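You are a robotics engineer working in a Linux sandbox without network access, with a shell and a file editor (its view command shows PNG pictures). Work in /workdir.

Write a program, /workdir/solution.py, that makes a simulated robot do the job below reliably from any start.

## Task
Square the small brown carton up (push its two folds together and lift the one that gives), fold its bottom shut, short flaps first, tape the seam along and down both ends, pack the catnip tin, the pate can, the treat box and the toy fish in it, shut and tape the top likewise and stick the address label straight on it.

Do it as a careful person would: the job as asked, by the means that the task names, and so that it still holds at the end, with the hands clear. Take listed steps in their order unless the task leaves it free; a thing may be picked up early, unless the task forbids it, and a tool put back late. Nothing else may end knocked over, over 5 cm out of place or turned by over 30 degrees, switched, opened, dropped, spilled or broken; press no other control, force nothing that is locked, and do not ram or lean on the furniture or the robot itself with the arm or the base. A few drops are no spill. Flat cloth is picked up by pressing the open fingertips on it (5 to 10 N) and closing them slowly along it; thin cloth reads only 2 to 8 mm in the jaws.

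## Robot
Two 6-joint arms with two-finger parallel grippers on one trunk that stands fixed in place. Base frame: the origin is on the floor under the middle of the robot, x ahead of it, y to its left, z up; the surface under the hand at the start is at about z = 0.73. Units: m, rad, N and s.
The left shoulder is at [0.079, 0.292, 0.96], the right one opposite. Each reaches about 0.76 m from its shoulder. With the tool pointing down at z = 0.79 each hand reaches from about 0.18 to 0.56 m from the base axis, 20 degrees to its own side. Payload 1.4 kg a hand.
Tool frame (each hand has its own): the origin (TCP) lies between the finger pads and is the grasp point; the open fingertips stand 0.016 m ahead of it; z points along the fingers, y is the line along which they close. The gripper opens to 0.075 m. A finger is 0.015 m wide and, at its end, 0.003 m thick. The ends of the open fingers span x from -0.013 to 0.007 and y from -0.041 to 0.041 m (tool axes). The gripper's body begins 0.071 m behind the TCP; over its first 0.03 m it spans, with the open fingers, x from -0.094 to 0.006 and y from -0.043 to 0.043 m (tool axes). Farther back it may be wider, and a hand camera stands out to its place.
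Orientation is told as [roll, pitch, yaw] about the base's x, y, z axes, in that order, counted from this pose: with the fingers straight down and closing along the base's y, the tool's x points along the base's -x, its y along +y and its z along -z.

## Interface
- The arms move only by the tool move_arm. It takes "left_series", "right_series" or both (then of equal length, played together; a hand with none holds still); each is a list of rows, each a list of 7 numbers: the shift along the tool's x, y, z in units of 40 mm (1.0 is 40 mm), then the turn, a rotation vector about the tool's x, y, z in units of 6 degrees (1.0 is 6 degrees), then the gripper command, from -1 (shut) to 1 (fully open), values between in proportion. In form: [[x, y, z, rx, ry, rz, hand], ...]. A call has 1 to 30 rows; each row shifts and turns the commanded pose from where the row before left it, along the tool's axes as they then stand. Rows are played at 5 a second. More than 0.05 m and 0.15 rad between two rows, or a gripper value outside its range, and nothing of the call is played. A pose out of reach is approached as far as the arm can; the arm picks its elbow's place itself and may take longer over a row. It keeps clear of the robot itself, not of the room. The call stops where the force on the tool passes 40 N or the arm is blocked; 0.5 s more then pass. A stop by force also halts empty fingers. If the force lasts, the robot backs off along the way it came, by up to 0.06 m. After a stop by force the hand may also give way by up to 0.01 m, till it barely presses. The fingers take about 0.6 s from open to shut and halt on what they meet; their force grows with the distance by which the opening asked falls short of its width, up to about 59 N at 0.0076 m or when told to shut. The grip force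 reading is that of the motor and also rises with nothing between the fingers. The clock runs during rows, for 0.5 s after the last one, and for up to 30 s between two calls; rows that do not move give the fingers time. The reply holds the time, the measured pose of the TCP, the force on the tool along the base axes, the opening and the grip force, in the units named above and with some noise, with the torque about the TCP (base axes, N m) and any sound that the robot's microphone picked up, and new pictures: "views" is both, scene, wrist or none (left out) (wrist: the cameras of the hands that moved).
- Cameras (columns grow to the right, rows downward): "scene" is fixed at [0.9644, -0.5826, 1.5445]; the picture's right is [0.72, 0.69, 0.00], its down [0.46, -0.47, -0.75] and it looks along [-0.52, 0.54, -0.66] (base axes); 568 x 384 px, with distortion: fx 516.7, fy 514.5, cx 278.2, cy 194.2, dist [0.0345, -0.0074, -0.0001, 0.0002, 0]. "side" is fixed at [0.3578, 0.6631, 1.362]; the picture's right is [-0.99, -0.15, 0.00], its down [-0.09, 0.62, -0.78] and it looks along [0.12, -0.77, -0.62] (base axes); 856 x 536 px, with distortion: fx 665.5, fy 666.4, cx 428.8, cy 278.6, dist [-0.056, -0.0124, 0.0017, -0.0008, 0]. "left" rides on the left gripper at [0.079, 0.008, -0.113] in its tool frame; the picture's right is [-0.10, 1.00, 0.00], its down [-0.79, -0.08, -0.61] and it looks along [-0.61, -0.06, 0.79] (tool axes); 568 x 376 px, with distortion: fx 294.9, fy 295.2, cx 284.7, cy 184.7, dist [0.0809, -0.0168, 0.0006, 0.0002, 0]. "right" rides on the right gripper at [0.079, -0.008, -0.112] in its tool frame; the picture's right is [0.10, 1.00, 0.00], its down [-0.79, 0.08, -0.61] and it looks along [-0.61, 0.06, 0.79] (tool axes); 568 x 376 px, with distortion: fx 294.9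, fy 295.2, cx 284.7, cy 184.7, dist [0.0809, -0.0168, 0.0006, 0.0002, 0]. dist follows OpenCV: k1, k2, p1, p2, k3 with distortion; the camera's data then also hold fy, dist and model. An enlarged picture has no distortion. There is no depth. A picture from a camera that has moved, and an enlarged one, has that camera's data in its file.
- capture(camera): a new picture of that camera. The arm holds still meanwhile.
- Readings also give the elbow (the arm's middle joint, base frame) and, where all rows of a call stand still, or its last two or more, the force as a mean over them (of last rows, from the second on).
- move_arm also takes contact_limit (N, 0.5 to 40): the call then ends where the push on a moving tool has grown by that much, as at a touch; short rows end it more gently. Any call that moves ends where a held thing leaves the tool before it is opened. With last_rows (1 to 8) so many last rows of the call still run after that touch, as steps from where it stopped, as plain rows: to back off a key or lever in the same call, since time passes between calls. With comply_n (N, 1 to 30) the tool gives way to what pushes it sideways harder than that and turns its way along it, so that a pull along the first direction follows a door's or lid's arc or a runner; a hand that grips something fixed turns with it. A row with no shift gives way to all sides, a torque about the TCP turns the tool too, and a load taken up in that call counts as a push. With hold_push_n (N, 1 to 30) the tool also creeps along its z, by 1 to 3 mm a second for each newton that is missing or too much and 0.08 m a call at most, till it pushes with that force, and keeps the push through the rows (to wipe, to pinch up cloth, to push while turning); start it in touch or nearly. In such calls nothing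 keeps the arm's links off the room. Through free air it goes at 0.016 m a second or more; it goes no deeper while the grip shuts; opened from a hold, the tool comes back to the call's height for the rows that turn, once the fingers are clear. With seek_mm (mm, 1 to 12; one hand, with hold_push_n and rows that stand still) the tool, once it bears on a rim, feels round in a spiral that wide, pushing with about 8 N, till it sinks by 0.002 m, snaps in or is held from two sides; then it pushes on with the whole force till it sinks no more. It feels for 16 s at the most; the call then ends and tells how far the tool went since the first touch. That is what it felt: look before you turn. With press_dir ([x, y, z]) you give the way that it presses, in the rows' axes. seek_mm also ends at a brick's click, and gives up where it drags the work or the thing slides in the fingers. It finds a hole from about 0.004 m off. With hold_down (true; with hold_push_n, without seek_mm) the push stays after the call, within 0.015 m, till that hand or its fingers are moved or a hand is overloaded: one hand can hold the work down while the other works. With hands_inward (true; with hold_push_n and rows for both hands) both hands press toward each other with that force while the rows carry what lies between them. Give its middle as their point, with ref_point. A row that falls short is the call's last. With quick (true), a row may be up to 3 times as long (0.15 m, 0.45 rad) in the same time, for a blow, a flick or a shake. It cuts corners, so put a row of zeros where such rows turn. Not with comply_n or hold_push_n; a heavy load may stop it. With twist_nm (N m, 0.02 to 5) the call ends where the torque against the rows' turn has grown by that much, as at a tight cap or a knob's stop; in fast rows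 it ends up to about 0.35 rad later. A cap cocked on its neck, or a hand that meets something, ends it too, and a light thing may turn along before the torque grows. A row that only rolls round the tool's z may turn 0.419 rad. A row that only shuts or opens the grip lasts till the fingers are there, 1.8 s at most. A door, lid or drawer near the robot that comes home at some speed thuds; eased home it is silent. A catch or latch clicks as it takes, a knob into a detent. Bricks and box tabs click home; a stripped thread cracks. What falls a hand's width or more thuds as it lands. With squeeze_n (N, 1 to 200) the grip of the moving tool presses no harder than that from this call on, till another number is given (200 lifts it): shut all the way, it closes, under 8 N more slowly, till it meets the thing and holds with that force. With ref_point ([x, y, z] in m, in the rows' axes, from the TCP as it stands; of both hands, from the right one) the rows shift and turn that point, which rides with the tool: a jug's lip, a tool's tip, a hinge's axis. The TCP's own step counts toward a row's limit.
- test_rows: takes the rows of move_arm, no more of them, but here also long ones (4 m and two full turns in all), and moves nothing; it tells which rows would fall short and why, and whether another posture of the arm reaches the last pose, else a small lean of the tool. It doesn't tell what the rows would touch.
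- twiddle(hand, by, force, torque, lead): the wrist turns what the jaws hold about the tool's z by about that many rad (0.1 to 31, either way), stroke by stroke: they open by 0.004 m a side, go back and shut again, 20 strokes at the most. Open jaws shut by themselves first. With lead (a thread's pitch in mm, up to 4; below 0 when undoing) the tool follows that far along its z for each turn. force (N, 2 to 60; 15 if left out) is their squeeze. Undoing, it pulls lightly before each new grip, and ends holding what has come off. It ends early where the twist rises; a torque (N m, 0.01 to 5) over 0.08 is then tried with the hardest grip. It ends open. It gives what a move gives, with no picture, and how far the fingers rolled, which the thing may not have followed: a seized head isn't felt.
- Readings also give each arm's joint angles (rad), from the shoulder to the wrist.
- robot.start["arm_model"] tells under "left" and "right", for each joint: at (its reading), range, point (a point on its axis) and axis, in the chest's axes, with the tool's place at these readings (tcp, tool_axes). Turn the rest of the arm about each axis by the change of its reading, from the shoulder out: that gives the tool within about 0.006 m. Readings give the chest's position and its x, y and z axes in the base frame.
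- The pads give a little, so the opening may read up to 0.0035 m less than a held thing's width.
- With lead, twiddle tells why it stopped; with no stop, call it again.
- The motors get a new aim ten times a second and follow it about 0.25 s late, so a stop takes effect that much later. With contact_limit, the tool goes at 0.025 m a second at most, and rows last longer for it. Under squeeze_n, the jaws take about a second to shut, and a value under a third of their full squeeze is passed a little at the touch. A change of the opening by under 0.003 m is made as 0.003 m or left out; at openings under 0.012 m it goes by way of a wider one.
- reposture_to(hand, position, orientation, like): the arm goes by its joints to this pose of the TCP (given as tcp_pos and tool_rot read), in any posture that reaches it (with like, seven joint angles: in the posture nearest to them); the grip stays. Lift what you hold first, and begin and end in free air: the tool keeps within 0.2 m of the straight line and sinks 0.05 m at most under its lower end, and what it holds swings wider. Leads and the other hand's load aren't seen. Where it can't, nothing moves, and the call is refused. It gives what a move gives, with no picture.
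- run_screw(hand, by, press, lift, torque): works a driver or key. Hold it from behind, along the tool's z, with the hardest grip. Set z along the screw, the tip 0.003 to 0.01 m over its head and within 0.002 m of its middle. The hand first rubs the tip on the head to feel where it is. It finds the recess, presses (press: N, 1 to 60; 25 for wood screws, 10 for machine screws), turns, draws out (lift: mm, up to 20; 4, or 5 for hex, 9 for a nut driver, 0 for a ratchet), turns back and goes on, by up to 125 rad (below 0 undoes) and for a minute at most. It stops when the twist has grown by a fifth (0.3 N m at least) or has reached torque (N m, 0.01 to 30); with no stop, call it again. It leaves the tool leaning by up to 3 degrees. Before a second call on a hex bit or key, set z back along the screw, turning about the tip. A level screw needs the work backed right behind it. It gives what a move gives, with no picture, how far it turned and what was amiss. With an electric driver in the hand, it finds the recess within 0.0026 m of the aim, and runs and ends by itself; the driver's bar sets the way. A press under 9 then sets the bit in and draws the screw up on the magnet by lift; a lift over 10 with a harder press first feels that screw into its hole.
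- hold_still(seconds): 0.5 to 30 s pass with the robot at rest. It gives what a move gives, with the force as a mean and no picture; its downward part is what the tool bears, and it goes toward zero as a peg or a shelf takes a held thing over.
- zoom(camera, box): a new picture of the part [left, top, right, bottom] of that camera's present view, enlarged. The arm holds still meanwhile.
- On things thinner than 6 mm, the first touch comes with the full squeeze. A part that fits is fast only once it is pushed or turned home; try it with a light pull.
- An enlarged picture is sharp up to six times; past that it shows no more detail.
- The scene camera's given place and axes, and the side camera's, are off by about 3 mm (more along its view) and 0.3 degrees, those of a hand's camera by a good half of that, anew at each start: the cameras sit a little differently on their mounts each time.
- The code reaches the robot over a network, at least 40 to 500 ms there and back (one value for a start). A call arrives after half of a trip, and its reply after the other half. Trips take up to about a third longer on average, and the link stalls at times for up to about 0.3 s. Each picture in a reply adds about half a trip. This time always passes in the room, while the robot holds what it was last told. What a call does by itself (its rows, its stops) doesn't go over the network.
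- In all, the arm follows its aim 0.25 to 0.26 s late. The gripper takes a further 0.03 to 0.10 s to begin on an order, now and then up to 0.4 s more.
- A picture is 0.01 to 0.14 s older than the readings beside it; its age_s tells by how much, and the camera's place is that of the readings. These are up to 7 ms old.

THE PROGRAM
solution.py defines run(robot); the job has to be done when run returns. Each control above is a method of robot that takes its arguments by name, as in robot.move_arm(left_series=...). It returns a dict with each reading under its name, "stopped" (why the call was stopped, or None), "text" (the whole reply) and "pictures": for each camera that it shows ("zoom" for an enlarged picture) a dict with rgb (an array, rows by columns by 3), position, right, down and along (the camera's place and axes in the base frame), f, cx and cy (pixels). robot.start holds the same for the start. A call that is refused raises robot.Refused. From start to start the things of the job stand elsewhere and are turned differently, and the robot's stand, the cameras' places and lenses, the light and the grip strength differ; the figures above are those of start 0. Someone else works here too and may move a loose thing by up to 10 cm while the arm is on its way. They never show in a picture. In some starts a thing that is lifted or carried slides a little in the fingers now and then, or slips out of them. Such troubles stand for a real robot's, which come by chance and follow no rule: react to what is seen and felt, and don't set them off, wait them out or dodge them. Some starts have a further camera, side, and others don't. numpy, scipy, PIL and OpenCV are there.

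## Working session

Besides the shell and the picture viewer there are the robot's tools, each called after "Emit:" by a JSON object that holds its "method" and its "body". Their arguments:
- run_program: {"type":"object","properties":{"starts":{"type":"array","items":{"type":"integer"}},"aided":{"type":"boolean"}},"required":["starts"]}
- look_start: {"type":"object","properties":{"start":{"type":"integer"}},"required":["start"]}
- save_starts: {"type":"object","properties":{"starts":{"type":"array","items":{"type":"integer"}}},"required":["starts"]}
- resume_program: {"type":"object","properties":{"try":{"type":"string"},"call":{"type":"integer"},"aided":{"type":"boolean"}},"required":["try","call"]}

Start 0 reads:
time: 0.0
left_tcp_pos: [0.361, 0.1612, 0.9482]
left_tool_rot: [0.007, -0.013, -0.014]
left_contact_force: [0.4, -0.7, -0.1]
left_torque: [0.0, 0.01, 0.02]
left_opening: 0.0749
left_grasp_force: 0.0
left_joint angles: [0.389, 0.38, 0.0, 1.494, 1.258, 1.581, 0.375]
left_elbow: [0.1691, 0.2548, 1.2051]
right_tcp_pos: [0.3175, -0.5348, 0.947]
right_tool_rot: [-0.012, -0.004, -0.013]
right_contact_force: [-0.4, 0.7, -1.1]
right_torque: [-0.01, 0.03, -0.02]
right_opening: 0.0749
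right_grasp_force: 0.0
right_joint angles: [-0.66, 0.422, 0.0, 1.442, 1.267, 1.578, -0.648]
right_elbow: [0.1611, -0.3791, 1.2011]
chest position: [0.0001, 0.0, 0.96]
chest axes: [[1.0, -0.0004, 0.0], [0.0004, 1.0, 0.0], [0.0, 0.0, 1.0]]
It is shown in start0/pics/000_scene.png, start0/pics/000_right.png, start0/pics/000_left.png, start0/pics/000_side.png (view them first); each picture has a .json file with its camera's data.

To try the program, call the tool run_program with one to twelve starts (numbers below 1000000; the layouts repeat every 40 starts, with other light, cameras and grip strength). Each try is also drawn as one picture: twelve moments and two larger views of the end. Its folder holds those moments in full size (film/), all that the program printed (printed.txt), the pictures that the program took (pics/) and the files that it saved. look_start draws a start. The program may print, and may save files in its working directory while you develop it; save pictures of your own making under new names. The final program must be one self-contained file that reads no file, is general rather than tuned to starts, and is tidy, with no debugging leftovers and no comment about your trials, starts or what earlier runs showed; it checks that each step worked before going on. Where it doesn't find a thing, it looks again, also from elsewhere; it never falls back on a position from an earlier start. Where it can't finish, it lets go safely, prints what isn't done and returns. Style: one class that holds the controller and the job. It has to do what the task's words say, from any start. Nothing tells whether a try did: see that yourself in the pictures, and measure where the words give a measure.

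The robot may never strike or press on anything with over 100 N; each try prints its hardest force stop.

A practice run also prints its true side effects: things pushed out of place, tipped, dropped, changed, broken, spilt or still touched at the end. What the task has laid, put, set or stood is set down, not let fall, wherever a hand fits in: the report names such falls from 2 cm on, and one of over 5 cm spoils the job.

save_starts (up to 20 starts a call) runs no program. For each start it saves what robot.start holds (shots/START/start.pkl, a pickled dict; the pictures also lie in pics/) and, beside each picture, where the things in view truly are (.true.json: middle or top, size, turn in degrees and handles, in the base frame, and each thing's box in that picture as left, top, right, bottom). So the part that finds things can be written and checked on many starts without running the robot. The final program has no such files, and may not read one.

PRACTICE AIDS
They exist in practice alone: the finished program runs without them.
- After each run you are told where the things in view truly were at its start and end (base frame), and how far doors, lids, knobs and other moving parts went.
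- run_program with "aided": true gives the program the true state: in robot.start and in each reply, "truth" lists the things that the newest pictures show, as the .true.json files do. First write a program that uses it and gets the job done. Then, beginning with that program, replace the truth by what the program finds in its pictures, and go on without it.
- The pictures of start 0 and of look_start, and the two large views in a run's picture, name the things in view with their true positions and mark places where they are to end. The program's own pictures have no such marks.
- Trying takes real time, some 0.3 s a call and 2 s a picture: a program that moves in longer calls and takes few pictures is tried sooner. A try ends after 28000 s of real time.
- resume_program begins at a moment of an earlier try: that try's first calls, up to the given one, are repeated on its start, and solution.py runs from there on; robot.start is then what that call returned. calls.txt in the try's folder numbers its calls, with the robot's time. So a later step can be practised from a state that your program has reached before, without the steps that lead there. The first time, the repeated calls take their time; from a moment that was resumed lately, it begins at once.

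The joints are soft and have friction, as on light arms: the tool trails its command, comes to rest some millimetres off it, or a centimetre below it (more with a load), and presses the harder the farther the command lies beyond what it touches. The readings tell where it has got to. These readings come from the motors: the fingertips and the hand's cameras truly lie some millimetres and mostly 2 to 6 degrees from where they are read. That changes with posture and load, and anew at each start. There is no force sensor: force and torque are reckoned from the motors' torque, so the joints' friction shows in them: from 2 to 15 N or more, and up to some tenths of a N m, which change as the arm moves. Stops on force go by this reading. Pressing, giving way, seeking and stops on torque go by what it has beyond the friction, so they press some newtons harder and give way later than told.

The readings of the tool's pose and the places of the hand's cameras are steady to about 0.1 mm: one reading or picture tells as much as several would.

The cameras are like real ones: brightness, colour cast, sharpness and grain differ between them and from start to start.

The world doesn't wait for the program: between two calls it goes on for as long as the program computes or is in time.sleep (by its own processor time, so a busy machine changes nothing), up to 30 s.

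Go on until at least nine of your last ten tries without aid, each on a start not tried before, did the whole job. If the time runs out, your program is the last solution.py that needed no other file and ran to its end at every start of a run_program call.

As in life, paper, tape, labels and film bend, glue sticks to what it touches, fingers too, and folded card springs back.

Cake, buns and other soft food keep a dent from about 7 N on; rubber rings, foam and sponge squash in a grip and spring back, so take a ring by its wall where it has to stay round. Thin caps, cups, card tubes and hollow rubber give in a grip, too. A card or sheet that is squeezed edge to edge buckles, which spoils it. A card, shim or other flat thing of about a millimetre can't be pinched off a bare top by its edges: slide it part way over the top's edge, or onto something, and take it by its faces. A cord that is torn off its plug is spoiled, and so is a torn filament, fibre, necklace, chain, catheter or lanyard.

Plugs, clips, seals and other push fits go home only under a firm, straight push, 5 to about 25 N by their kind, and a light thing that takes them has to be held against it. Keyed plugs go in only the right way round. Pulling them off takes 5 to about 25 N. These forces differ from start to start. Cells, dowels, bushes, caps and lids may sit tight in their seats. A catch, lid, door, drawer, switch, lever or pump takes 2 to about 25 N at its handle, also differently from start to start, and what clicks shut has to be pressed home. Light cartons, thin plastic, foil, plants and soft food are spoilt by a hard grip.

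```bash
cd /workdir; ls -laR . | head -60; cat start0/pics/*.json; nproc; free -g; python3 -V
```

```text
.:
total 16
drwxr-xr-x  4 agent agent 4096 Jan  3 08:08 .
drwxr-xr-x 22 root  root  4096 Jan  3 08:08 ..
drwxr-xr-x  2 agent agent 4096 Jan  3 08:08 pics
drwxr-xr-x  3 agent agent 4096 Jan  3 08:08 start0

./pics:
total 8
drwxr-xr-x 2 agent agent 4096 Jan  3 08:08 .
drwxr-xr-x 4 agent agent 4096 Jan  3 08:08 ..

./start0:
total 12
drwxr-xr-x 3 agent agent 4096 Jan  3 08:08 .
drwxr-xr-x 4 agent agent 4096 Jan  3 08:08 ..
drwxr-xr-x 2 agent agent 4096 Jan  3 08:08 pics

./start0/pics:
total 1564
drwxr-xr-x 2 agent agent   4096 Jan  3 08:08 .
drwxr-xr-x 3 agent agent   4096 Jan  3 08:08 ..
-rw-r--r-- 1 agent agent    275 Jan  1  1970 000_left.json
-rw-r--r-- 1 agent agent 313270 Jan  1  1970 000_left.png
-rw-r--r-- 1 agent agent    277 Jan  1  1970 000_right.json
-rw-r--r-- 1 agent agent 315430 Jan  1  1970 000_right.png
-rw-r--r-- 1 agent agent    277 Jan  1  1970 000_scene.json
-rw-r--r-- 1 agent agent 359289 Jan  1  1970 000_scene.png
-rw-r--r-- 1 agent agent    274 Jan  1  1970 000_side.json
-rw-r--r-- 1 agent agent 578620 Jan  1  1970 000_side.png
{"position": [0.28, 0.1693, 1.0609], "right": [0.1119, 0.9937, 0.0081], "down": [0.7788, -0.0928, 0.6203], "along": [0.6171, -0.0631, -0.7843], "f": 294.9, "cx": 284.7, "cy": 184.7, "fy": 295.2, "dist": [0.0809, -0.0168, 0.0006, 0.0002, 0], "model": "radial", "age_s": 0.048}{"position": [0.2376, -0.541, 1.0602], "right": [-0.0843, 0.9964, -0.0116], "down": [0.7863, 0.0737, 0.6135], "along": [0.6121, 0.0425, -0.7896], "f": 294.9, "cx": 284.7, "cy": 184.7, "fy": 295.2, "dist": [0.0809, -0.0168, 0.0006, 0.0002, 0], "model": "radial", "age_s": 0.023}{"position": [0.9644, -0.5826, 1.5445], "right": [0.7195, 0.6945, 0.0], "down":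 [0.4561, -0.4725, -0.7541], "along": [-0.5237, 0.5426, -0.6568], "f": 516.7, "cx": 278.2, "cy": 194.2, "fy": 514.5, "dist": [0.0345, -0.0074, -0.0001, 0.0002, 0], "model": "radial", "age_s": 0.059}{"position": [0.3578, 0.6631, 1.362], "right": [-0.989, -0.1477, 0.0], "down": [-0.092, 0.616, -0.7823], "along": [0.1156, -0.7738, -0.6229], "f": 665.5, "cx": 428.8, "cy": 278.6, "fy": 666.4, "dist": [-0.056, -0.0124, 0.0017, -0.0008, 0], "model": "radial", "age_s": 0.088}2
               total        used        free      shared  buff/cache   available
Mem:               3           0           3           0           0           3
Swap:              0           0           0
Python 3.13.15
```

View /workdir/start0/pics/000_scene.png

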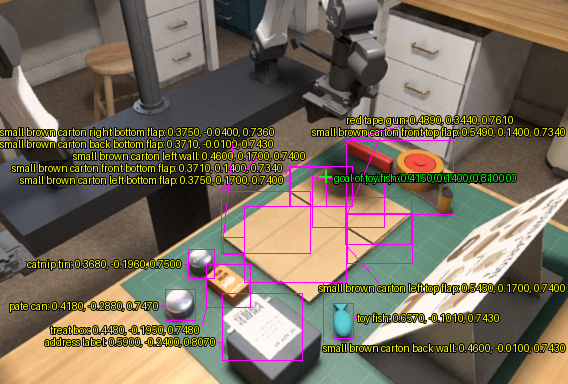

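View /workdir/start0/pics/000_side.png

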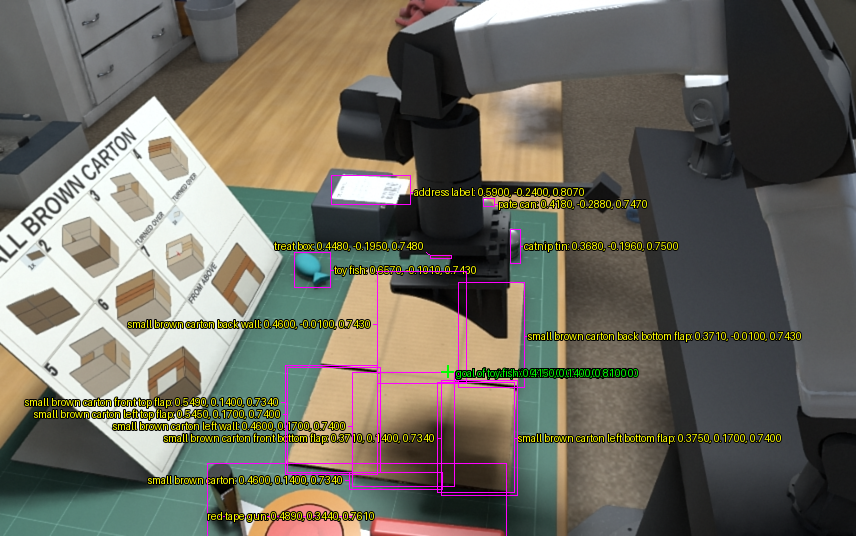

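View /workdir/start0/pics/000_left.png

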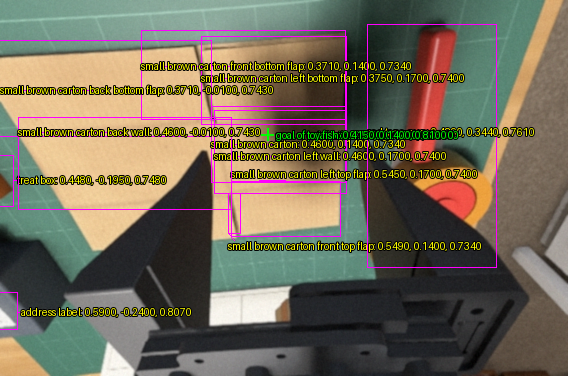

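View /workdir/start0/pics/000_right.png

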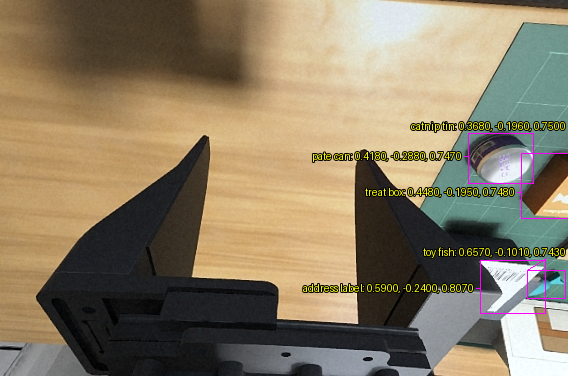

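Emit:
{"method": "save_starts", "body": {"starts": [0,1,2,3,4,5,6,7,8,9,10,11,12,13,14,15,16,17,18,19]}}

```text
shots/0: start.pkl, pics/000_scene.true.json, pics/000_right.true.json, pics/000_left.true.json, pics/000_side.true.json
shots/1: start.pkl, pics/000_scene.true.json, pics/000_right.true.json, pics/000_left.true.json, pics/000_side.true.json
shots/2: start.pkl, pics/000_scene.true.json, pics/000_right.true.json, pics/000_left.true.json, pics/000_side.true.json
shots/3: start.pkl, pics/000_scene.true.json, pics/000_right.true.json, pics/000_left.true.json, pics/000_side.true.json
shots/4: start.pkl, pics/000_scene.true.json, pics/000_right.true.json, pics/000_left.true.json, pics/000_side.true.json
shots/5: start.pkl, pics/000_scene.true.json, pics/000_right.true.json, pics/000_left.true.json, pics/000_side.true.json
shots/6: start.pkl, pics/000_scene.true.json, pics/000_right.true.json, pics/000_left.true.json, pics/000_side.true.json
shots/7: start.pkl, pics/000_scene.true.json, pics/000_right.true.json, pics/000_left.true.json, pics/000_side.true.json
shots/8: start.pkl, pics/000_scene.true.json, pics/000_right.true.json, pics/000_left.true.json, pics/000_side.true.json
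shots/9: start.pkl, pics/000_scene.true.json, pics/000_right.true.json, pics/000_left.true.json, pics/000_side.true.json
shots/10: start.pkl, pics/000_scene.true.json, pics/000_right.true.json, pics/000_left.true.json, pics/000_side.true.json
shots/11: start.pkl, pics/000_scene.true.json, pics/000_right.true.json, pics/000_left.true.json, pics/000_side.true.json
shots/12: start.pkl, pics/000_scene.true.json, pics/000_right.true.json, pics/000_left.true.json, pics/000_side.true.json
shots/13: start.pkl, pics/000_scene.true.json, pics/000_right.true.json, pics/000_left.true.json, pics/000_side.true.json
shots/14: start.pkl, pics/000_scene.true.json, pics/000_right.true.json, pics/000_left.true.json, pics/000_side.true.json
shots/15: start.pkl, pics/000_scene.true.json, pics/000_right.true.json, pics/000_left.true.json, pics/000_side.true.json
shots/16: start.pkl, pics/000_scene.true.json, pics/000_right.true.json, pics/000_left.true.json, pics/000_side.true.json
shots/17: start.pkl, pics/000_scene.true.json, pics/000_right.true.json, pics/000_left.true.json, pics/000_side.true.json
shots/18: start.pkl, pics/000_scene.true.json, pics/000_right.true.json, pics/000_left.true.json, pics/000_side.true.json
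shots/19: start.pkl, pics/000_scene.true.json, pics/000_right.true.json, pics/000_left.true.json, pics/000_side.true.json
```

```bash
cd /workdir; ls -R shots/0; cat shots/0/pics/*scene*.true.json; python3 -c "
import pickle
d=pickle.load(open('shots/0/start.pkl','rb'))
for k,v in d.items():
    if k!='pictures': print(k, v)
for k,v in d['pictures'].items(): print(k,{a:b for a,b in v.items() if a!='rgb'})
"; pip list 2>/dev/null
```

```text
shots/0:
pics
start.pkl

shots/0/pics:
000_left.json
000_left.png
000_left.true.json
000_right.json
000_right.png
000_right.true.json
000_scene.json
000_scene.png
000_scene.true.json
000_side.json
000_side.png
000_side.true.json
{"time_s": 0.0, "things": [{"name": "small brown carton", "centre": [0.46, 0.14, 0.734], "size": [0.21, 0.101, 0.004], "yaw": -90.0, "tilt": 0, "foot_top_z": [0.732, 0.735]}, {"name": "catnip tin", "centre": [0.368, -0.196, 0.75], "size": [0.048, 0.047, 0.036], "yaw": 91.0, "tilt": 0, "foot_top_z": [0.732, 0.768], "box": [188, 249, 214, 278]}, {"name": "small brown carton inside", "top": [0.415, 0.14, 0.81], "size": [0.198, 0.138], "yaw": -90.0}, {"name": "pate can", "centre": [0.418, -0.288, 0.747], "size": [0.053, 0.052, 0.03], "yaw": -147.0, "tilt": 0, "foot_top_z": [0.732, 0.762], "box": [165, 289, 195, 320]}, {"name": "treat box", "centre": [0.448, -0.195, 0.748], "size": [0.045, 0.075, 0.032], "yaw": -87.0, "tilt": 0, "foot_top_z": [0.732, 0.764], "box": [206, 264, 250, 307]}, {"name": "toy fish", "centre": [0.657, -0.101, 0.743], "size": [0.074, 0.034, 0.022], "yaw": -46.0, "tilt": 0, "foot_top_z": [0.732, 0.754], "box": [333, 303, 353, 338]}, {"name": "address label", "centre": [0.59, -0.24, 0.807], "size": [0.076, 0.114, 0.0], "yaw": -90.0, "tilt": 0, "foot_top_z": [0.806, 0.808], "box": [222, 293,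 302, 360]}, {"name": "small brown carton left bottom flap", "centre": [0.375, 0.17, 0.74], "handles": [[0.345, 0.146, 0.741]], "moves": "turns", "axis": [0.0, -1.0, 0.03], "pivot": [0.413, 0.17, 0.74], "now": 0.0, "shut_open": [90.0, 0.0], "box": [290, 166, 352, 206]}, {"name": "small brown carton front bottom flap", "centre": [0.371, 0.14, 0.734], "handles": [[0.341, 0.174, 0.734]], "moves": "turns", "axis": [0.0, 1.0, 0.0], "pivot": [0.409, 0.14, 0.734], "now": 0.0, "shut_open": [90.0, 0.0], "box": [289, 167, 326, 206]}, {"name": "small brown carton left wall", "centre": [0.46, 0.17, 0.74], "moves": "turns", "axis": [-1.0, 0.0, 0.0], "pivot": [0.46, 0.095, 0.741], "now": 2.0, "shut_open": [90.0, 0.0], "box": [312, 178, 384, 227]}, {"name": "small brown carton back bottom flap", "centre": [0.371, -0.01, 0.743], "handles": [[0.341, -0.044, 0.743]], "moves": "turns", "axis": [0.0, -1.0, 0.0], "pivot": [0.409, -0.01, 0.743], "now": 0.0, "shut_open": [90.0, 0.0], "box": [221, 191, 310, 253]}, {"name": "small brown carton left top flap", "centre": [0.545, 0.17, 0.74], "handles": [[0.575, 0.17, 0.74]], "moves": "turns", "axis": [0.0, 1.0, -0.03], "pivot": [0.507, 0.17, 0.74], "now": 0.0, "shut_open": [90.0, 0.0], "box": [345, 197, 411, 244]}, {"name": "small brown carton front top flap", "centre": [0.549, 0.14, 0.734], "handles": [[0.579, 0.14, 0.734]], "moves": "turns", "axis": [0.0, -1.0, 0.0], "pivot": [0.511, 0.14, 0.734], "now": 0.0, "shut_open": [90.0, 0.0], "box": [347, 213, 412, 263]}, {"name": "small brown carton back wall", "centre": [0.46, -0.01, 0.743], "moves": "turns", "axis": [-1.0, 0.0, 0.0], "pivot": [0.46, -0.115, 0.741], "now": 178.0, "shut_open": [90.0, 0.0], "box": [244, 206, 346, 282]}, {"name": "small brown carton right bottom flap", "centre": [0.375,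 -0.04, 0.736], "handles": [[0.345, -0.016, 0.736]], "moves": "turns", "axis": [0.0, 1.0, -0.03], "pivot": [0.413, -0.04, 0.736], "now": -0.0, "shut_open": [90.0, 0.0], "box": [223, 237, 244, 254]}, {"name": "red tape gun", "centre": [0.489, 0.344, 0.761], "size": [0.307, 0.125, 0.058], "yaw": 2.0, "tilt": 0, "foot_top_z": [0.732, 0.79], "handles": [[0.396, 0.323, 0.761]], "box": [346, 140, 453, 214]}]}stopped None
text time: 0.0
left_tcp_pos: [0.361, 0.1612, 0.9482]
left_tool_rot: [0.007, -0.013, -0.014]
left_contact_force: [0.4, -0.7, -0.1]
left_torque: [0.0, 0.01, 0.02]
left_opening: 0.0749
left_grasp_force: 0.0
left_joint angles: [0.389, 0.38, 0.0, 1.494, 1.258, 1.581, 0.375]
left_elbow: [0.1691, 0.2548, 1.2051]
right_tcp_pos: [0.3175, -0.5348, 0.947]
right_tool_rot: [-0.012, -0.004, -0.013]
right_contact_force: [-0.4, 0.7, -1.1]
right_torque: [-0.01, 0.03, -0.02]
right_opening: 0.0749
right_grasp_force: 0.0
right_joint angles: [-0.66, 0.422, 0.0, 1.442, 1.267, 1.578, -0.648]
right_elbow: [0.1611, -0.3791, 1.2011]
chest position: [0.0001, 0.0, 0.96]
chest axes: [[1.0, -0.0004, 0.0], [0.0004, 1.0, 0.0], [0.0, 0.0, 1.0]]
time 0.0
left_tcp_pos [0.361, 0.1612, 0.9482]
left_tool_rot [0.007, -0.013, -0.014]
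left_contact_force [0.4, -0.7, -0.1]
left_torque [0.0, 0.01, 0.02]
left_opening 0.0749
left_grasp_force 0.0
left_joint angles [0.389, 0.38, 0.0, 1.494, 1.258, 1.581, 0.375]
left_elbow [0.1691, 0.2548, 1.2051]
right_tcp_pos [0.3175, -0.5348, 0.947]
right_tool_rot [-0.012, -0.004, -0.013]
right_contact_force [-0.4, 0.7, -1.1]
right_torque [-0.01, 0.03, -0.02]
right_opening 0.0749
right_grasp_force 0.0
right_joint angles [-0.66, 0.422, 0.0, 1.442, 1.267, 1.578, -0.648]
right_elbow [0.1611, -0.3791, 1.2011]
chest position [0.0001, 0.0, 0.96]
chest axes [[1.0, -0.0004, 0.0], [0.0004, 1.0, 0.0], [0.0, 0.0, 1.0]]
arm_model {'left': {'at': [0.38851, 0.38066, 0.0, 1.494, 1.25856, 1.58092, 0.3749], 'range': [[-2.58309, 3.01942], [-1.53589, 2.05949], [0.0, 0.0], [0.03491, 3.05433], [-1.53589, 1.53589], [0.03491, 3.10669], [-2.05949, 2.05949]], 'point': [[0.06, 0.3, -0.0409], [0.0785, 0.2924, 0.0], [0.0785, 0.2924, 0.0], [0.1693, 0.2552, 0.2451], [0.4023, 0.1599, 0.229], [0.4394, 0.1447, 0.1553], [0.4032, 0.1599, 0.1197]], 'axis': [[0.0, 0.0, -1.0], [0.3788, 0.9255, 0.0], [0.0, 0.0, 0.0], [0.3788, 0.9255, 0.0], [0.3788, 0.9255, 0.0], [0.9255, -0.3787, 0.0083], [-0.0115, -0.0062, 0.9999]], 'slides': [False, False, False, False, False, False, False], 'tcp': [0.3608, 0.1613, -0.0118], 'tool_axes': [[-0.9998, 0.0135, -0.0114], [0.0134, 0.9999, 0.0063], [0.0115, 0.0062, -0.9999]]}, 'right': {'at': [-0.65921, 0.4222, 0.0, 1.44217, 1.26728, 1.57865, -0.64699], 'range': [[-2.58309, 3.01942], [-1.53589, 2.05949], [0.0, 0.0], [0.03491, 3.05433], [-1.53589, 1.53589], [0.03491, 3.10669], [-2.05949, 2.05949]], 'point': [[0.06, -0.3, -0.0409], [0.0758, -0.3122, 0.0], [0.0758, -0.3122, 0.0], [0.1614, -0.3785, 0.2408], [0.3605, -0.5328, 0.2273], [0.3923, -0.5574, 0.1537], [0.3611, -0.5337, 0.118]],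 'axis': [[0.0, 0.0, 1.0], [0.6124, 0.7905, 0.0], [0.0, 0.0, 0.0], [0.6124, 0.7905, 0.0], [0.6124, 0.7905, 0.0], [-0.7905, 0.6124, -0.0099], [0.0031, -0.0122, -0.9999]], 'slides': [False, False, False, False, False, False, False], 'tcp': [0.3175, -0.5347, -0.0131], 'tool_axes': [[-0.9999, 0.0122, -0.0032], [0.0122, 0.9999, -0.0122], [0.0031, -0.0122, -0.9999]]}}
scene {'position': array([ 0.9644, -0.5826,  1.5445]), 'right': array([0.7195, 0.6945, 0.    ]), 'down': array([ 0.4561, -0.4725, -0.7541]), 'along': array([-0.5237,  0.5426, -0.6568]), 'f': 516.7, 'cx': 278.2, 'cy': 194.2, 'fy': 514.5, 'dist': array([ 0.0345, -0.0074, -0.0001,  0.0002,  0.    ]), 'model': 'radial', 'age_s': 0.059}
right {'position': array([ 0.2376, -0.541 ,  1.0602]), 'right': array([-0.0843,  0.9964, -0.0116]), 'down': array([0.7863, 0.0737, 0.6135]), 'along': array([ 0.6121,  0.0425, -0.7896]), 'f': 294.9, 'cx': 284.7, 'cy': 184.7, 'fy': 295.2, 'dist': array([ 0.0809, -0.0168,  0.0006,  0.0002,  0.    ]), 'model': 'radial', 'age_s': 0.023}
left {'position': array([0.28  , 0.1693, 1.0609]), 'right': array([0.1119, 0.9937, 0.0081]), 'down': array([ 0.7788, -0.0928,  0.6203]), 'along': array([ 0.6171, -0.0631, -0.7843]), 'f': 294.9, 'cx': 284.7, 'cy': 184.7, 'fy': 295.2, 'dist': array([ 0.0809, -0.0168,  0.0006,  0.0002,  0.    ]), 'model': 'radial', 'age_s': 0.048}
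side {'position': array([0.3578, 0.6631, 1.362 ]), 'right': array([-0.989 , -0.1477,  0.    ]), 'down': array([-0.092 ,  0.616 , -0.7823]), 'along': array([ 0.1156, -0.7738, -0.6229]), 'f': 665.5, 'cx': 428.8, 'cy': 278.6, 'fy': 666.4, 'dist': array([-0.056 , -0.0124,  0.0017, -0.0008,  0.    ]), 'model': 'radial', 'age_s': 0.088}
```

Emit:
{"method": "save_starts", "body": {"starts": [20,21,22,23,24,25,26,27,28,29,30,31,32,33,34,35,36,37,38,39]}}

```text
shots/20: start.pkl, pics/000_scene.true.json, pics/000_right.true.json, pics/000_left.true.json, pics/000_side.true.json
shots/21: start.pkl, pics/000_scene.true.json, pics/000_right.true.json, pics/000_left.true.json, pics/000_side.true.json
shots/22: start.pkl, pics/000_scene.true.json, pics/000_right.true.json, pics/000_left.true.json, pics/000_side.true.json
shots/23: start.pkl, pics/000_scene.true.json, pics/000_right.true.json, pics/000_left.true.json, pics/000_side.true.json
shots/24: start.pkl, pics/000_scene.true.json, pics/000_right.true.json, pics/000_left.true.json, pics/000_side.true.json
shots/25: start.pkl, pics/000_scene.true.json, pics/000_right.true.json, pics/000_left.true.json, pics/000_side.true.json
shots/26: start.pkl, pics/000_scene.true.json, pics/000_right.true.json, pics/000_left.true.json, pics/000_side.true.json
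shots/27: start.pkl, pics/000_scene.true.json, pics/000_right.true.json, pics/000_left.true.json, pics/000_side.true.json
shots/28: start.pkl, pics/000_scene.true.json, pics/000_right.true.json, pics/000_left.true.json, pics/000_side.true.json
shots/29: start.pkl, pics/000_scene.true.json, pics/000_right.true.json, pics/000_left.true.json, pics/000_side.true.json
shots/30: start.pkl, pics/000_scene.true.json, pics/000_right.true.json, pics/000_left.true.json, pics/000_side.true.json
shots/31: start.pkl, pics/000_scene.true.json, pics/000_right.true.json, pics/000_left.true.json, pics/000_side.true.json
shots/32: start.pkl, pics/000_scene.true.json, pics/000_right.true.json, pics/000_left.true.json, pics/000_side.true.json
shots/33: start.pkl, pics/000_scene.true.json, pics/000_right.true.json, pics/000_left.true.json, pics/000_side.true.json
shots/34: start.pkl, pics/000_scene.true.json, pics/000_right.true.json, pics/000_left.true.json, pics/000_side.true.json
shots/35: start.pkl, pics/000_scene.true.json, pics/000_right.true.json, pics/000_left.true.json, pics/000_side.true.json
shots/36: start.pkl, pics/000_scene.true.json, pics/000_right.true.json, pics/000_left.true.json, pics/000_side.true.json
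shots/37: start.pkl, pics/000_scene.true.json, pics/000_right.true.json, pics/000_left.true.json, pics/000_side.true.json
shots/38: start.pkl, pics/000_scene.true.json, pics/000_right.true.json, pics/000_left.true.json, pics/000_side.true.json
shots/39: start.pkl, pics/000_scene.true.json, pics/000_right.true.json, pics/000_left.true.json, pics/000_side.true.json
```

```bash
cd /workdir; cat > tab.py <<'E'
import json,glob,pickle,numpy as np
for s in range(40):
    T={}
    for f in glob.glob(f'shots/{s}/pics/*.true.json'):
        for t in json.load(open(f))['things']: T[t['name']]=t
    d=pickle.load(open(f'shots/{s}/start.pkl','rb'))
    o=f'{s:2d} {len(d["pictures"])} '
    for n in ['small brown carton','small brown carton inside','red tape gun','address label','catnip tin','pate can','treat box','toy fish']:
        t=T.get(n)
        if t is None: o+=' -- |';continue
        c=t.get('centre',t.get('top'))
        o+=' '.join(str(int(round(x*1000))) for x in c)+f' y{t["yaw"]:.0f}'
        if 'carton' in n: o+=' s'+','.join(str(int(round(x*1000))) for x in t['size'])
        o+='|'
    print(o)
E
python3 tab.py
python3 -c "
import cv2,numpy as np
ims=[cv2.resize(cv2.imread(f'shots/{s}/pics/000_scene.png'),(568,384)) for s in range(12)]
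cv2.imwrite('pics/m.png',np.vstack([np.hstack(ims[i*3:i*3+3]) for i in range(4)]))"
```

```text
 0 4 460 140 734 y-90 s210,101,4|415 140 810 y-90 s198,138|489 344 761 y2|590 -240 807 y-90|368 -196 750 y91|418 -288 747 y-147|448 -195 748 y-87|657 -101 743 y-46|
 1 4 414 192 734 y-65 s210,101,4|373 174 810 y-65 s198,138| -- |565 -200 807 y-79|577 -64 750 y78|325 -91 747 y-22|442 -146 748 y96|295 -219 743 y-39|
 2 4 445 78 734 y-99 s210,101,4|401 85 810 y-99 s198,138| -- |592 -350 807 y-67|372 -208 750 y-87|292 -332 747 y6|445 -271 748 y17|374 -374 743 y-131|
 3 4 465 194 734 y-53 s210,101,4|429 167 810 y-53 s198,138| -- |565 -157 807 y-119|339 -3 750 y161|265 -176 747 y-85|436 -90 748 y-20|292 -73 743 y175|
 4 4 353 236 734 y-74 s210,101,4|310 223 810 y-74 s198,138| -- |532 -157 807 y-107|214 108 750 y-174|276 -156 747 y-6|433 -81 748 y174|375 -194 743 y116|
 5 4 537 112 734 y-97 s210,101,4|493 117 810 y-97 s198,138| -- |658 -239 807 y-69|411 -237 750 y-90|420 -315 747 y-177|526 -195 748 y-180|528 -310 743 y59|
 6 4 488 245 734 y-74 s210,101,4|445 232 810 y-74 s198,138| -- |670 -85 807 y-76|493 -72 750 y-105|446 -170 747 y119|574 -106 748 y-1|556 -197 743 y142|
 7 4 429 33 734 y-12 s210,101,4|421 -11 810 y-12 s198,138| -- |618 -302 807 y-99|664 -195 750 y-89|366 -325 747 y42|486 -217 748 y-116|499 -367 743 y-90|
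 8 4 447 85 734 y-76 s210,101,4|404 73 810 y-76 s198,138| -- |644 -272 807 y-98|478 -223 750 y-92|352 -280 747 y-25|719 -37 748 y-165|551 -280 743 y120|
 9 4 386 184 734 y-88 s210,101,4|341 183 810 y-88 s198,138| -- |559 -229 807 y-118|315 -132 750 y44|376 -234 747 y81|411 -149 748 y-55|575 -89 743 y-155|
10 4 483 185 734 y-106 s210,101,4|440 197 810 y-106 s198,138| -- |640 -140 807 y-84|403 -113 750 y77|391 -215 747 y114|670 13 748 y-162|302 -79 743 y-103|
11 4 406 284 734 y-96 s210,101,4|361 289 810 y-96 s198,138| -- |476 -157 807 y-102|258 -5 750 y-66|335 -116 747 y37|360 -29 748 y93|573 -20 743 y-96|
12 4 447 195 734 y-74 s210,101,4|404 183 810 y-74 s198,138| -- |623 -120 807 y-98|365 -110 750 y-66|395 -232 747 y-44|522 -130 748 y-167|527 -244 743 y27|
13 4 510 90 734 y-90 s210,101,4|465 90 810 y-90 s198,138| -- |640 -290 807 y-90|368 -232 750 y-73|368 -329 747 y-166|455 -261 748 y-74|528 -366 743 y50|
14 4  -- |398 89 810 y-112 s198,138| -- |552 -340 807 y-120|268 -289 750 y-109|270 -375 747 y-157|349 -229 748 y-23|414 -374 743 y33|
15 4 438 264 734 y172 s210,101,4|444 309 810 y172 s198,138| -- |490 -90 807 y-90|250 -158 750 y12|434 88 747 y86|351 -162 748 y148|236 -17 743 y-99|
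16 4 437 204 734 y-83 s210,101,4|393 199 810 y-83 s198,138|483 451 761 y0|624 -154 807 y-126|315 -107 750 y-179|387 -122 747 y-76|493 -119 748 y-170|417 -216 743 y-131|
17 4 372 70 734 y-88 s210,101,4|328 68 810 y-88 s198,138| -- |570 -303 807 y-109|333 -260 750 y-99|324 -353 747 y-142|562 -168 748 y37|427 -259 743 y65|
18 4 515 71 734 y-121 s210,101,4|477 95 810 y-121 s198,138| -- |518 -365 807 y-58|269 -251 750 y-81|377 -385 747 y113|419 -216 748 y-70|597 -151 743 y67|
19 4 410 140 734 y-90 s210,101,4|365 140 810 y-90 s198,138| -- |540 -240 807 y-90|317 -217 750 y-81|282 -295 747 y-84|436 -187 748 y42|593 -144 743 y-6|
20 4 301 184 734 y-80 s210,101,4|258 176 810 y-80 s198,138|410 392 761 y-2|513 -205 807 y-112|260 -151 750 y-131|260 -269 747 y75|569 -71 748 y145|351 -153 743 y-139|
21 4 602 115 734 y159 s210,101,4|618 156 810 y159 s198,138| -- |640 -190 807 y-90|395 -145 750 y-90|410 -26 747 y109|536 -122 748 y-157|497 -235 743 y-5|
22 4 367 69 734 y-100 s210,101,4|323 77 810 y-100 s198,138|409 280 761 y0|528 -309 807 y-77|253 -225 750 y-23|333 -253 747 y-15|520 -175 748 y89|433 -327 743 y84|
23 4 501 180 734 y-63 s210,101,4|461 160 810 y-63 s198,138| -- |622 -145 807 y-63|350 50 750 y-79|381 -216 747 y-62|457 -108 748 y-112|482 -222 743 y-15|
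24 4 580 248 734 y-97 s210,101,4|536 254 810 y-97 s198,138|482 460 761 y0|542 -200 807 y-90|348 87 750 y180|342 -122 747 y71|462 -73 748 y-162|411 -203 743 y-11|
25 4 461 223 734 y-107 s210,101,4|418 236 810 y-107 s198,138|425 448 761 y7|484 -166 807 y-84|287 -68 750 y-157|273 -222 747 y-114|380 -64 748 y37|362 -202 743 y63|
26 4 328 279 734 y-104 s210,101,4|285 290 810 y-104 s198,138| -- |448 -70 807 y-99|250 -118 750 y22|337 -131 747 y-180|306 -28 748 y82|440 -181 743 y-172|
27 4 460 140 734 y-90 s210,101,4|415 140 810 y-90 s198,138| -- |590 -240 807 y-90|387 -289 750 y-159|307 -297 747 y83|467 -187 748 y-76|470 -300 743 y172|
28 4 362 166 734 y-77 s210,101,4|318 156 810 y-77 s198,138| -- |620 -221 807 y-112|385 -193 750 y-94|300 -277 747 y163|510 -130 748 y20|484 -227 743 y-151|
29 4 575 237 734 y-110 s210,101,4|533 252 810 y-110 s198,138|496 450 761 y4|623 -194 807 y-83|394 -10 750 y-19|389 -184 747 y47|507 -81 748 y-103|525 -213 743 y160|
30 4 410 190 734 y-90 s210,101,4|365 190 810 y-90 s198,138| -- |540 -190 807 y-90|349 -157 750 y93|278 -275 747 y50|597 -56 748 y55|385 -268 743 y5|
31 4 367 299 734 y-87 s210,101,4|322 296 810 y-87 s198,138| -- |483 -60 807 y-111|222 67 750 y-62|254 -126 747 y167|324 -18 748 y54|358 -149 743 y3|
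32 4 496 141 734 y-123 s210,101,4|459 165 810 y-123 s198,138|433 341 761 y1|539 -218 807 y-89|337 -95 750 y-167|360 -290 747 y-133|392 -178 748 y-77|451 -261 743 y-2|
33 4 387 122 734 y25 s210,101,4|406 81 810 y25 s198,138| -- |535 -208 807 y-88|283 -43 750 y128|309 -148 747 y113|429 -209 748 y-128|437 -106 743 y-22|
34 4 345 102 734 y-70 s210,101,4|303 87 810 y-70 s198,138| -- |526 -238 807 y-96|319 -245 750 y113|317 -368 747 y-159|401 -243 748 y14|425 -336 743 y177|
35 4 441 286 734 y-68 s210,101,4|400 269 810 y-68 s198,138| -- |624 -101 807 y-112|665 42 750 y-19|387 -121 747 y19|502 -37 748 y-3|468 -155 743 y-96|
36 4 446 186 734 y-101 s210,101,4|402 195 810 y-101 s198,138| -- |566 -231 807 y-104|594 0 750 y5|292 -195 747 y173|381 -113 748 y-74|408 -280 743 y23|
37 4 381 201 734 y-74 s210,101,4|338 188 810 y-74 s198,138| -- |544 -173 807 y-98|281 -84 750 y-37|328 -201 747 y-124|429 -113 748 y131|445 -222 743 y-8|
38 4 344 217 734 y-84 s210,101,4|300 213 810 y-84 s198,138|353 424 761 y1|524 -130 807 y-86|279 -83 750 y178|319 -204 747 y64|536 46 748 y-16|395 -140 743 y-104|
39 4 434 252 734 y-101 s210,101,4|391 260 810 y-101 s198,138| -- |561 -87 807 y-65|627 68 750 y-110|298 -127 747 y-114|299 -45 748 y-104|450 -92 743 y165|
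```

View /workdir/pics/m.png

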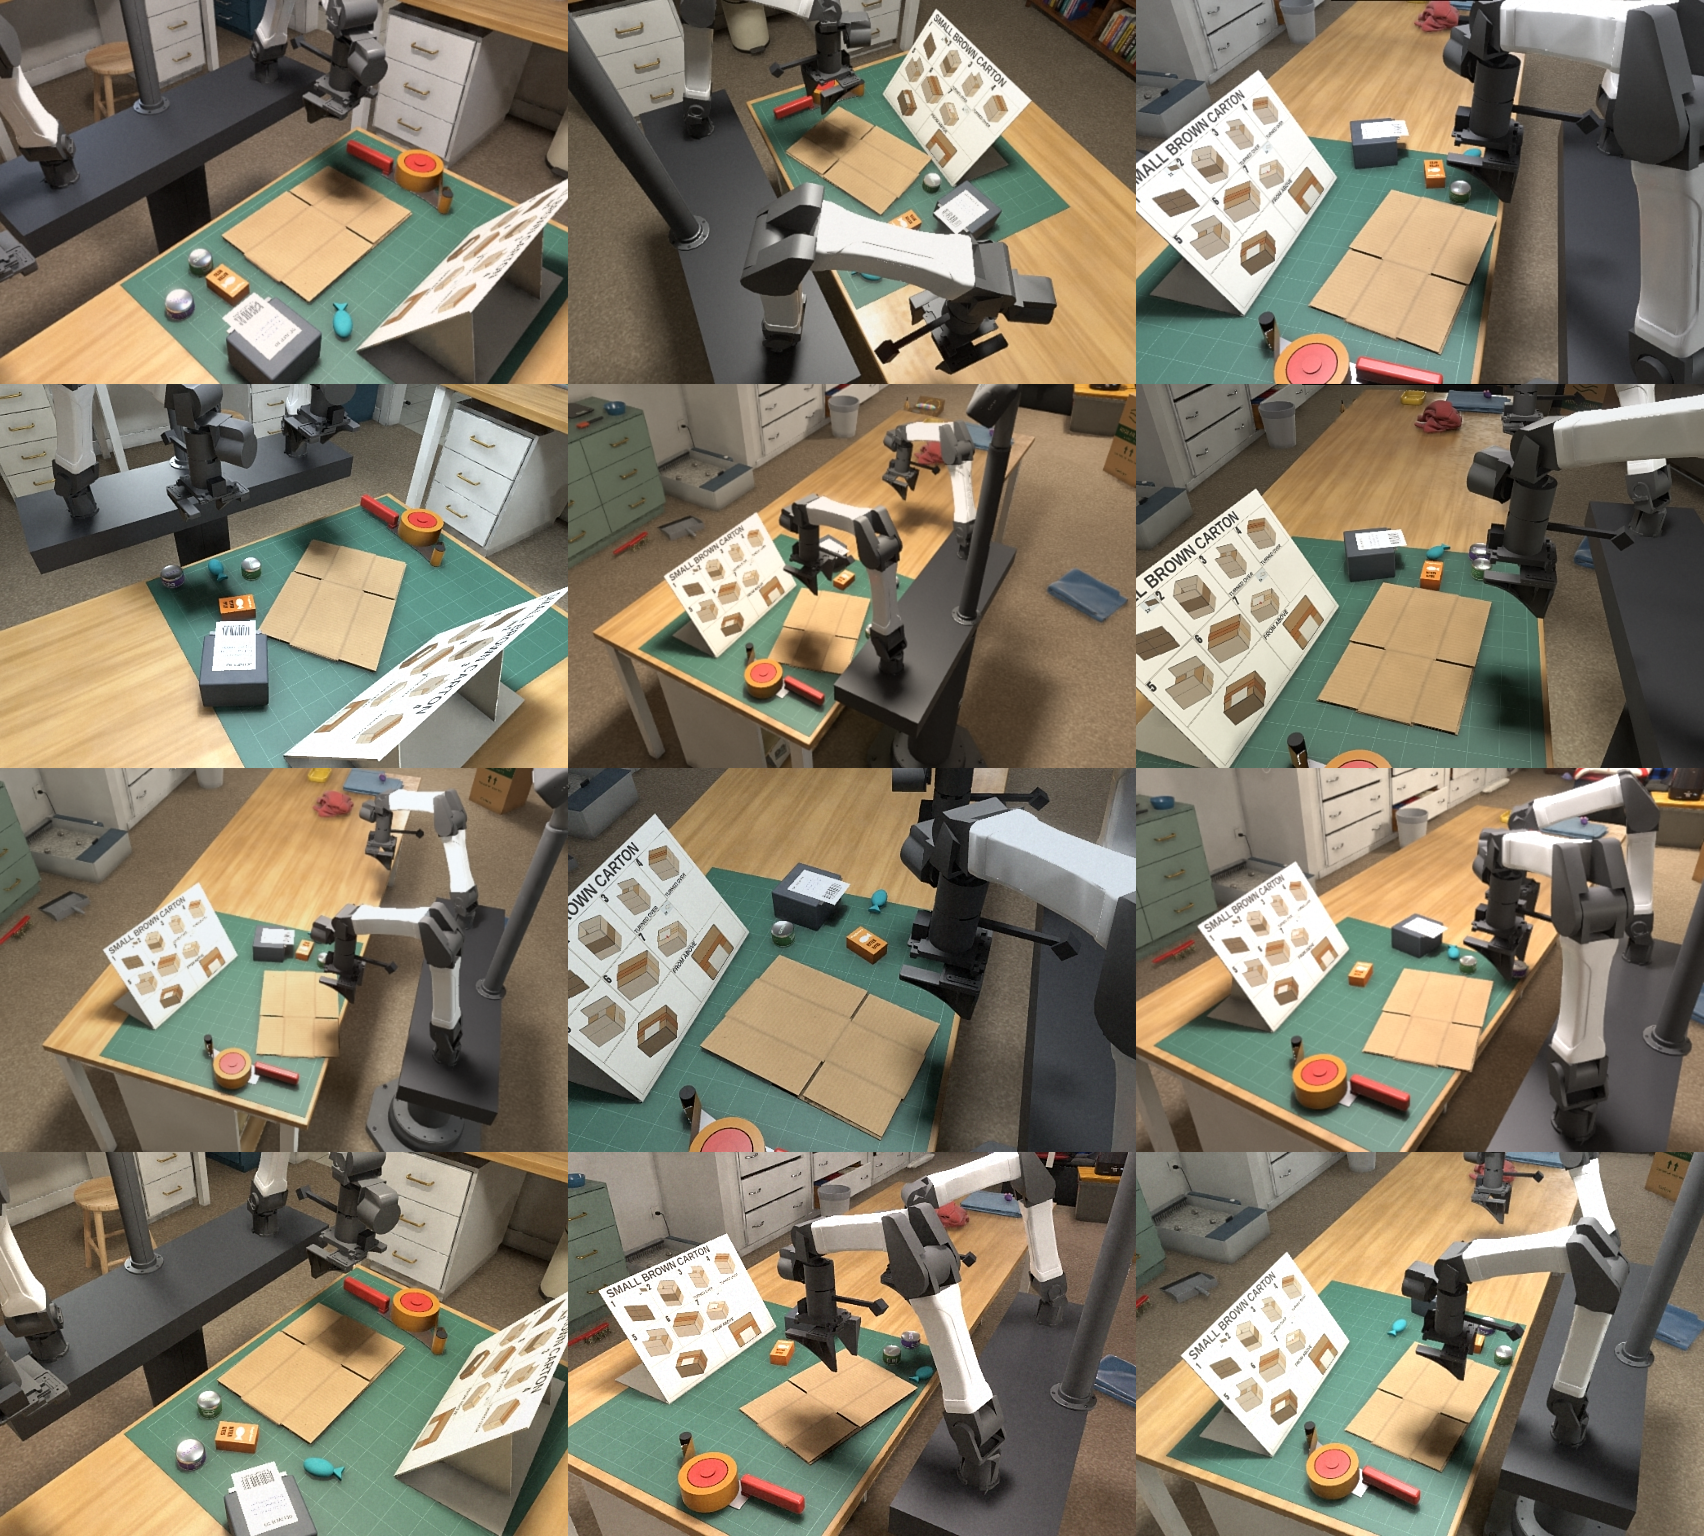

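```bash
cd /workdir; cat > solution.py <<'E'
import numpy as np, cv2
def run(robot):
    r=robot.zoom(camera='side',box=[0,90,290,480])
    print({k:(v if k!='rgb' else v.shape) for k,v in r['pictures']['zoom'].items()})
    print(r['text'])
    r=robot.zoom(camera='scene',box=[340,130,460,220])
    r=robot.zoom(camera='scene',box=[390,140,460,220])
    r=robot.zoom(camera='scene',box=[160,240,360,384])
    r=robot.zoom(camera='scene',box=[210,160,420,310])
    r=robot.zoom(camera='side',box=[300,160,440,250])
    r=robot.zoom(camera='side',box=[180,440,360,536])
    print(r.get('truth'))
E
```

```text
(no output)
```

Emit:
{"method": "run_program", "body": {"starts": [0], "aided": true}}

```text
start 0: the program ran to its end; ended at 1 s after 7 calls; force stops 0; side effects: none; picture: runs/003_start0/film.png
truly, at the start (base frame, m): small brown carton middle [0.46, 0.14, 0.734], turned -90.0 degrees; catnip tin middle [0.368, -0.196, 0.75], turned 91.0 degrees; small brown carton inside top [0.415, 0.14, 0.81], turned -90.0 degrees; pate can middle [0.418, -0.288, 0.747], turned -147.0 degrees; treat box middle [0.448, -0.195, 0.748], turned -87.0 degrees; toy fish middle [0.657, -0.101, 0.743], turned -46.0 degrees; address label middle [0.59, -0.24, 0.807], turned -90.0 degrees; small brown carton left bottom flap middle [0.375, 0.17, 0.74], turned to 0.0 degrees (shut 90.0, open 0.0); small brown carton front bottom flap middle [0.371, 0.14, 0.734], turned to 0.0 degrees (shut 90.0, open 0.0); small brown carton left wall middle [0.46, 0.17, 0.74], turned to 2.0 degrees (shut 90.0, open 0.0); small brown carton back bottom flap middle [0.371, -0.01, 0.743], turned to 0.0 degrees (shut 90.0, open 0.0); small brown carton left top flap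 middle [0.545, 0.17, 0.74], turned to 0.0 degrees (shut 90.0, open 0.0); small brown carton front top flap middle [0.549, 0.14, 0.734], turned to 0.0 degrees (shut 90.0, open 0.0); small brown carton back wall middle [0.46, -0.01, 0.743], turned to 178.0 degrees (shut 90.0, open 0.0); small brown carton right bottom flap middle [0.375, -0.04, 0.736], turned to -0.0 degrees (shut 90.0, open 0.0); red tape gun middle [0.489, 0.344, 0.761], turned 2.0 degrees
truly, at the end (base frame, m): small brown carton middle [0.46, 0.14, 0.734], turned -90.0 degrees; catnip tin middle [0.368, -0.196, 0.75], turned 91.0 degrees; small brown carton inside top [0.415, 0.14, 0.81], turned -90.0 degrees; pate can middle [0.418, -0.288, 0.747], turned -147.0 degrees; treat box middle [0.448, -0.195, 0.748], turned -87.0 degrees; toy fish middle [0.657, -0.101, 0.743], turned -46.0 degrees; address label middle [0.59, -0.24, 0.807], turned -90.0 degrees; small brown carton left bottom flap middle [0.375, 0.17, 0.74], turned to 0.0 degrees (shut 90.0, open 0.0); small brown carton front bottom flap middle [0.371, 0.14, 0.734], turned to 0.0 degrees (shut 90.0, open 0.0); small brown carton left wall middle [0.46, 0.17, 0.74], turned to 2.0 degrees (shut 90.0, open 0.0); small brown carton back bottom flap middle [0.371, -0.01, 0.743], turned to 0.0 degrees (shut 90.0, open 0.0); small brown carton left top flap middle [0.545, 0.17, 0.74], turned to 0.0 degrees (shut 90.0, open 0.0); small brown carton front top flap middle [0.549, 0.14, 0.734], turned to 0.0 degrees (shut 90.0, open 0.0); small brown carton back wall middle [0.46, -0.01, 0.743], turned to 178.0 degrees (shut 90.0, open 0.0); red tape gun middle [0.489, 0.344, 0.761], turned 2.0 degrees; small brown carton right bottom flap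 middle [0.375, -0.04, 0.736], turned to -0.0 degrees (shut 90.0, open 0.0)
truly, parts that move: small brown carton left bottom flap turns from 90 (shut) to 0 (open) degrees: 0 at the start, 0 to 0 on the way, 0 at the end; small brown carton front bottom flap turns from 90 (shut) to 0 (open) degrees: 0 at the start, 0 to 0 on the way, 0 at the end; small brown carton left wall turns from 90 (shut) to 0 (open) degrees: 2 at the start, 2 to 2 on the way, 2 at the end; small brown carton back bottom flap turns from 90 (shut) to 0 (open) degrees: 0 at the start, 0 to 0 on the way, 0 at the end; small brown carton left top flap turns from 90 (shut) to 0 (open) degrees: 0 at the start, 0 to 0 on the way, 0 at the end; small brown carton front top flap turns from 90 (shut) to 0 (open) degrees: 0 at the start, 0 to 0 on the way, 0 at the end; small brown carton back wall turns from 90 (shut) to 0 (open) degrees: 178 at the start, 178 to 178 on the way, 178 at the end; small brown carton right bottom flap turns from 90 (shut) to 0 (open) degrees: -0 at the start, -0 to -0 on the way, -0 at the end
name': 'pate can', 'centre': [0.418, -0.288, 0.747], 'size': [0.053, 0.052, 0.03], 'yaw': -147.0, 'tilt': 0, 'foot_top_z': [0.732, 0.762]}, {'name': 'treat box', 'centre': [0.448, -0.195, 0.748], 'size': [0.045, 0.075, 0.032], 'yaw': -87.0, 'tilt': 0, 'foot_top_z': [0.732, 0.764]}, {'name': 'toy fish', 'centre': [0.657, -0.101, 0.743], 'size': [0.074, 0.034, 0.022], 'yaw': -46.0, 'tilt': 0, 'foot_top_z': [0.732, 0.754]}, {'name': 'address label', 'centre': [0.59, -0.24, 0.807], 'size': [0.076, 0.114, 0.0], 'yaw': -90.0, 'tilt': 0, 'foot_top_z': [0.806, 0.808]}, {'name': 'small brown carton left bottom flap', 'centre': [0.375, 0.17, 0.74], 'handles': [[0.345, 0.146, 0.741]], 'moves':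 'turns', 'axis': [0.0, -1.0, 0.03], 'pivot': [0.413, 0.17, 0.74], 'now': 0.0, 'shut_open': [90.0, 0.0]}, {'name': 'small brown carton front bottom flap', 'centre': [0.371, 0.14, 0.734], 'handles': [[0.341, 0.174, 0.734]], 'moves': 'turns', 'axis': [0.0, 1.0, 0.0], 'pivot': [0.409, 0.14, 0.734], 'now': 0.0, 'shut_open': [90.0, 0.0]}, {'name': 'small brown carton left wall', 'centre': [0.46, 0.17, 0.74], 'moves': 'turns', 'axis': [-1.0, 0.0, 0.0], 'pivot': [0.46, 0.095, 0.741], 'now': 2.0, 'shut_open': [90.0, 0.0]}, {'name': 'small brown carton back bottom flap', 'centre': [0.371, -0.01, 0.743], 'handles': [[0.341, -0.044, 0.743]], 'moves': 'turns', 'axis': [0.0, -1.0, 0.0], 'pivot': [0.409, -0.01, 0.743], 'now': 0.0, 'shut_open': [90.0, 0.0]}, {'name': 'small brown carton left top flap', 'centre': [0.545, 0.17, 0.74], 'handles': [[0.575, 0.17, 0.74]], 'moves': 'turns', 'axis': [0.0, 1.0, -0.03], 'pivot': [0.507, 0.17, 0.74], 'now': 0.0, 'shut_open': [90.0, 0.0]}, {'name': 'small brown carton front top flap', 'centre': [0.549, 0.14, 0.734], 'handles': [[0.579, 0.14, 0.734]], 'moves': 'turns', 'axis': [0.0, -1.0, 0.0], 'pivot': [0.511, 0.14, 0.734], 'now': 0.0, 'shut_open': [90.0, 0.0]}, {'name': 'small brown carton back wall', 'centre': [0.46, -0.01, 0.743], 'moves': 'turns', 'axis': [-1.0, 0.0, 0.0], 'pivot': [0.46, -0.115, 0.741], 'now': 178.0, 'shut_open': [90.0, 0.0]}, {'name': 'red tape gun', 'centre': [0.489, 0.344, 0.761], 'size': [0.307, 0.125, 0.058], 'yaw': 2.0, 'tilt': 0, 'foot_top_z': [0.732, 0.79], 'handles': [[0.396, 0.323, 0.761]]}, {'name': 'small brown carton right bottom flap', 'centre': [0.375, -0.04, 0.736], 'handles': [[0.345, -0.016, 0.736]], 'moves': 'turns', 'axis': [0.0, 1.0, -0.03], 'pivot': [0.413, -0.04, 0.736], 'now': -0.0, 'shut_open': [90.0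, 0.0]}]
```

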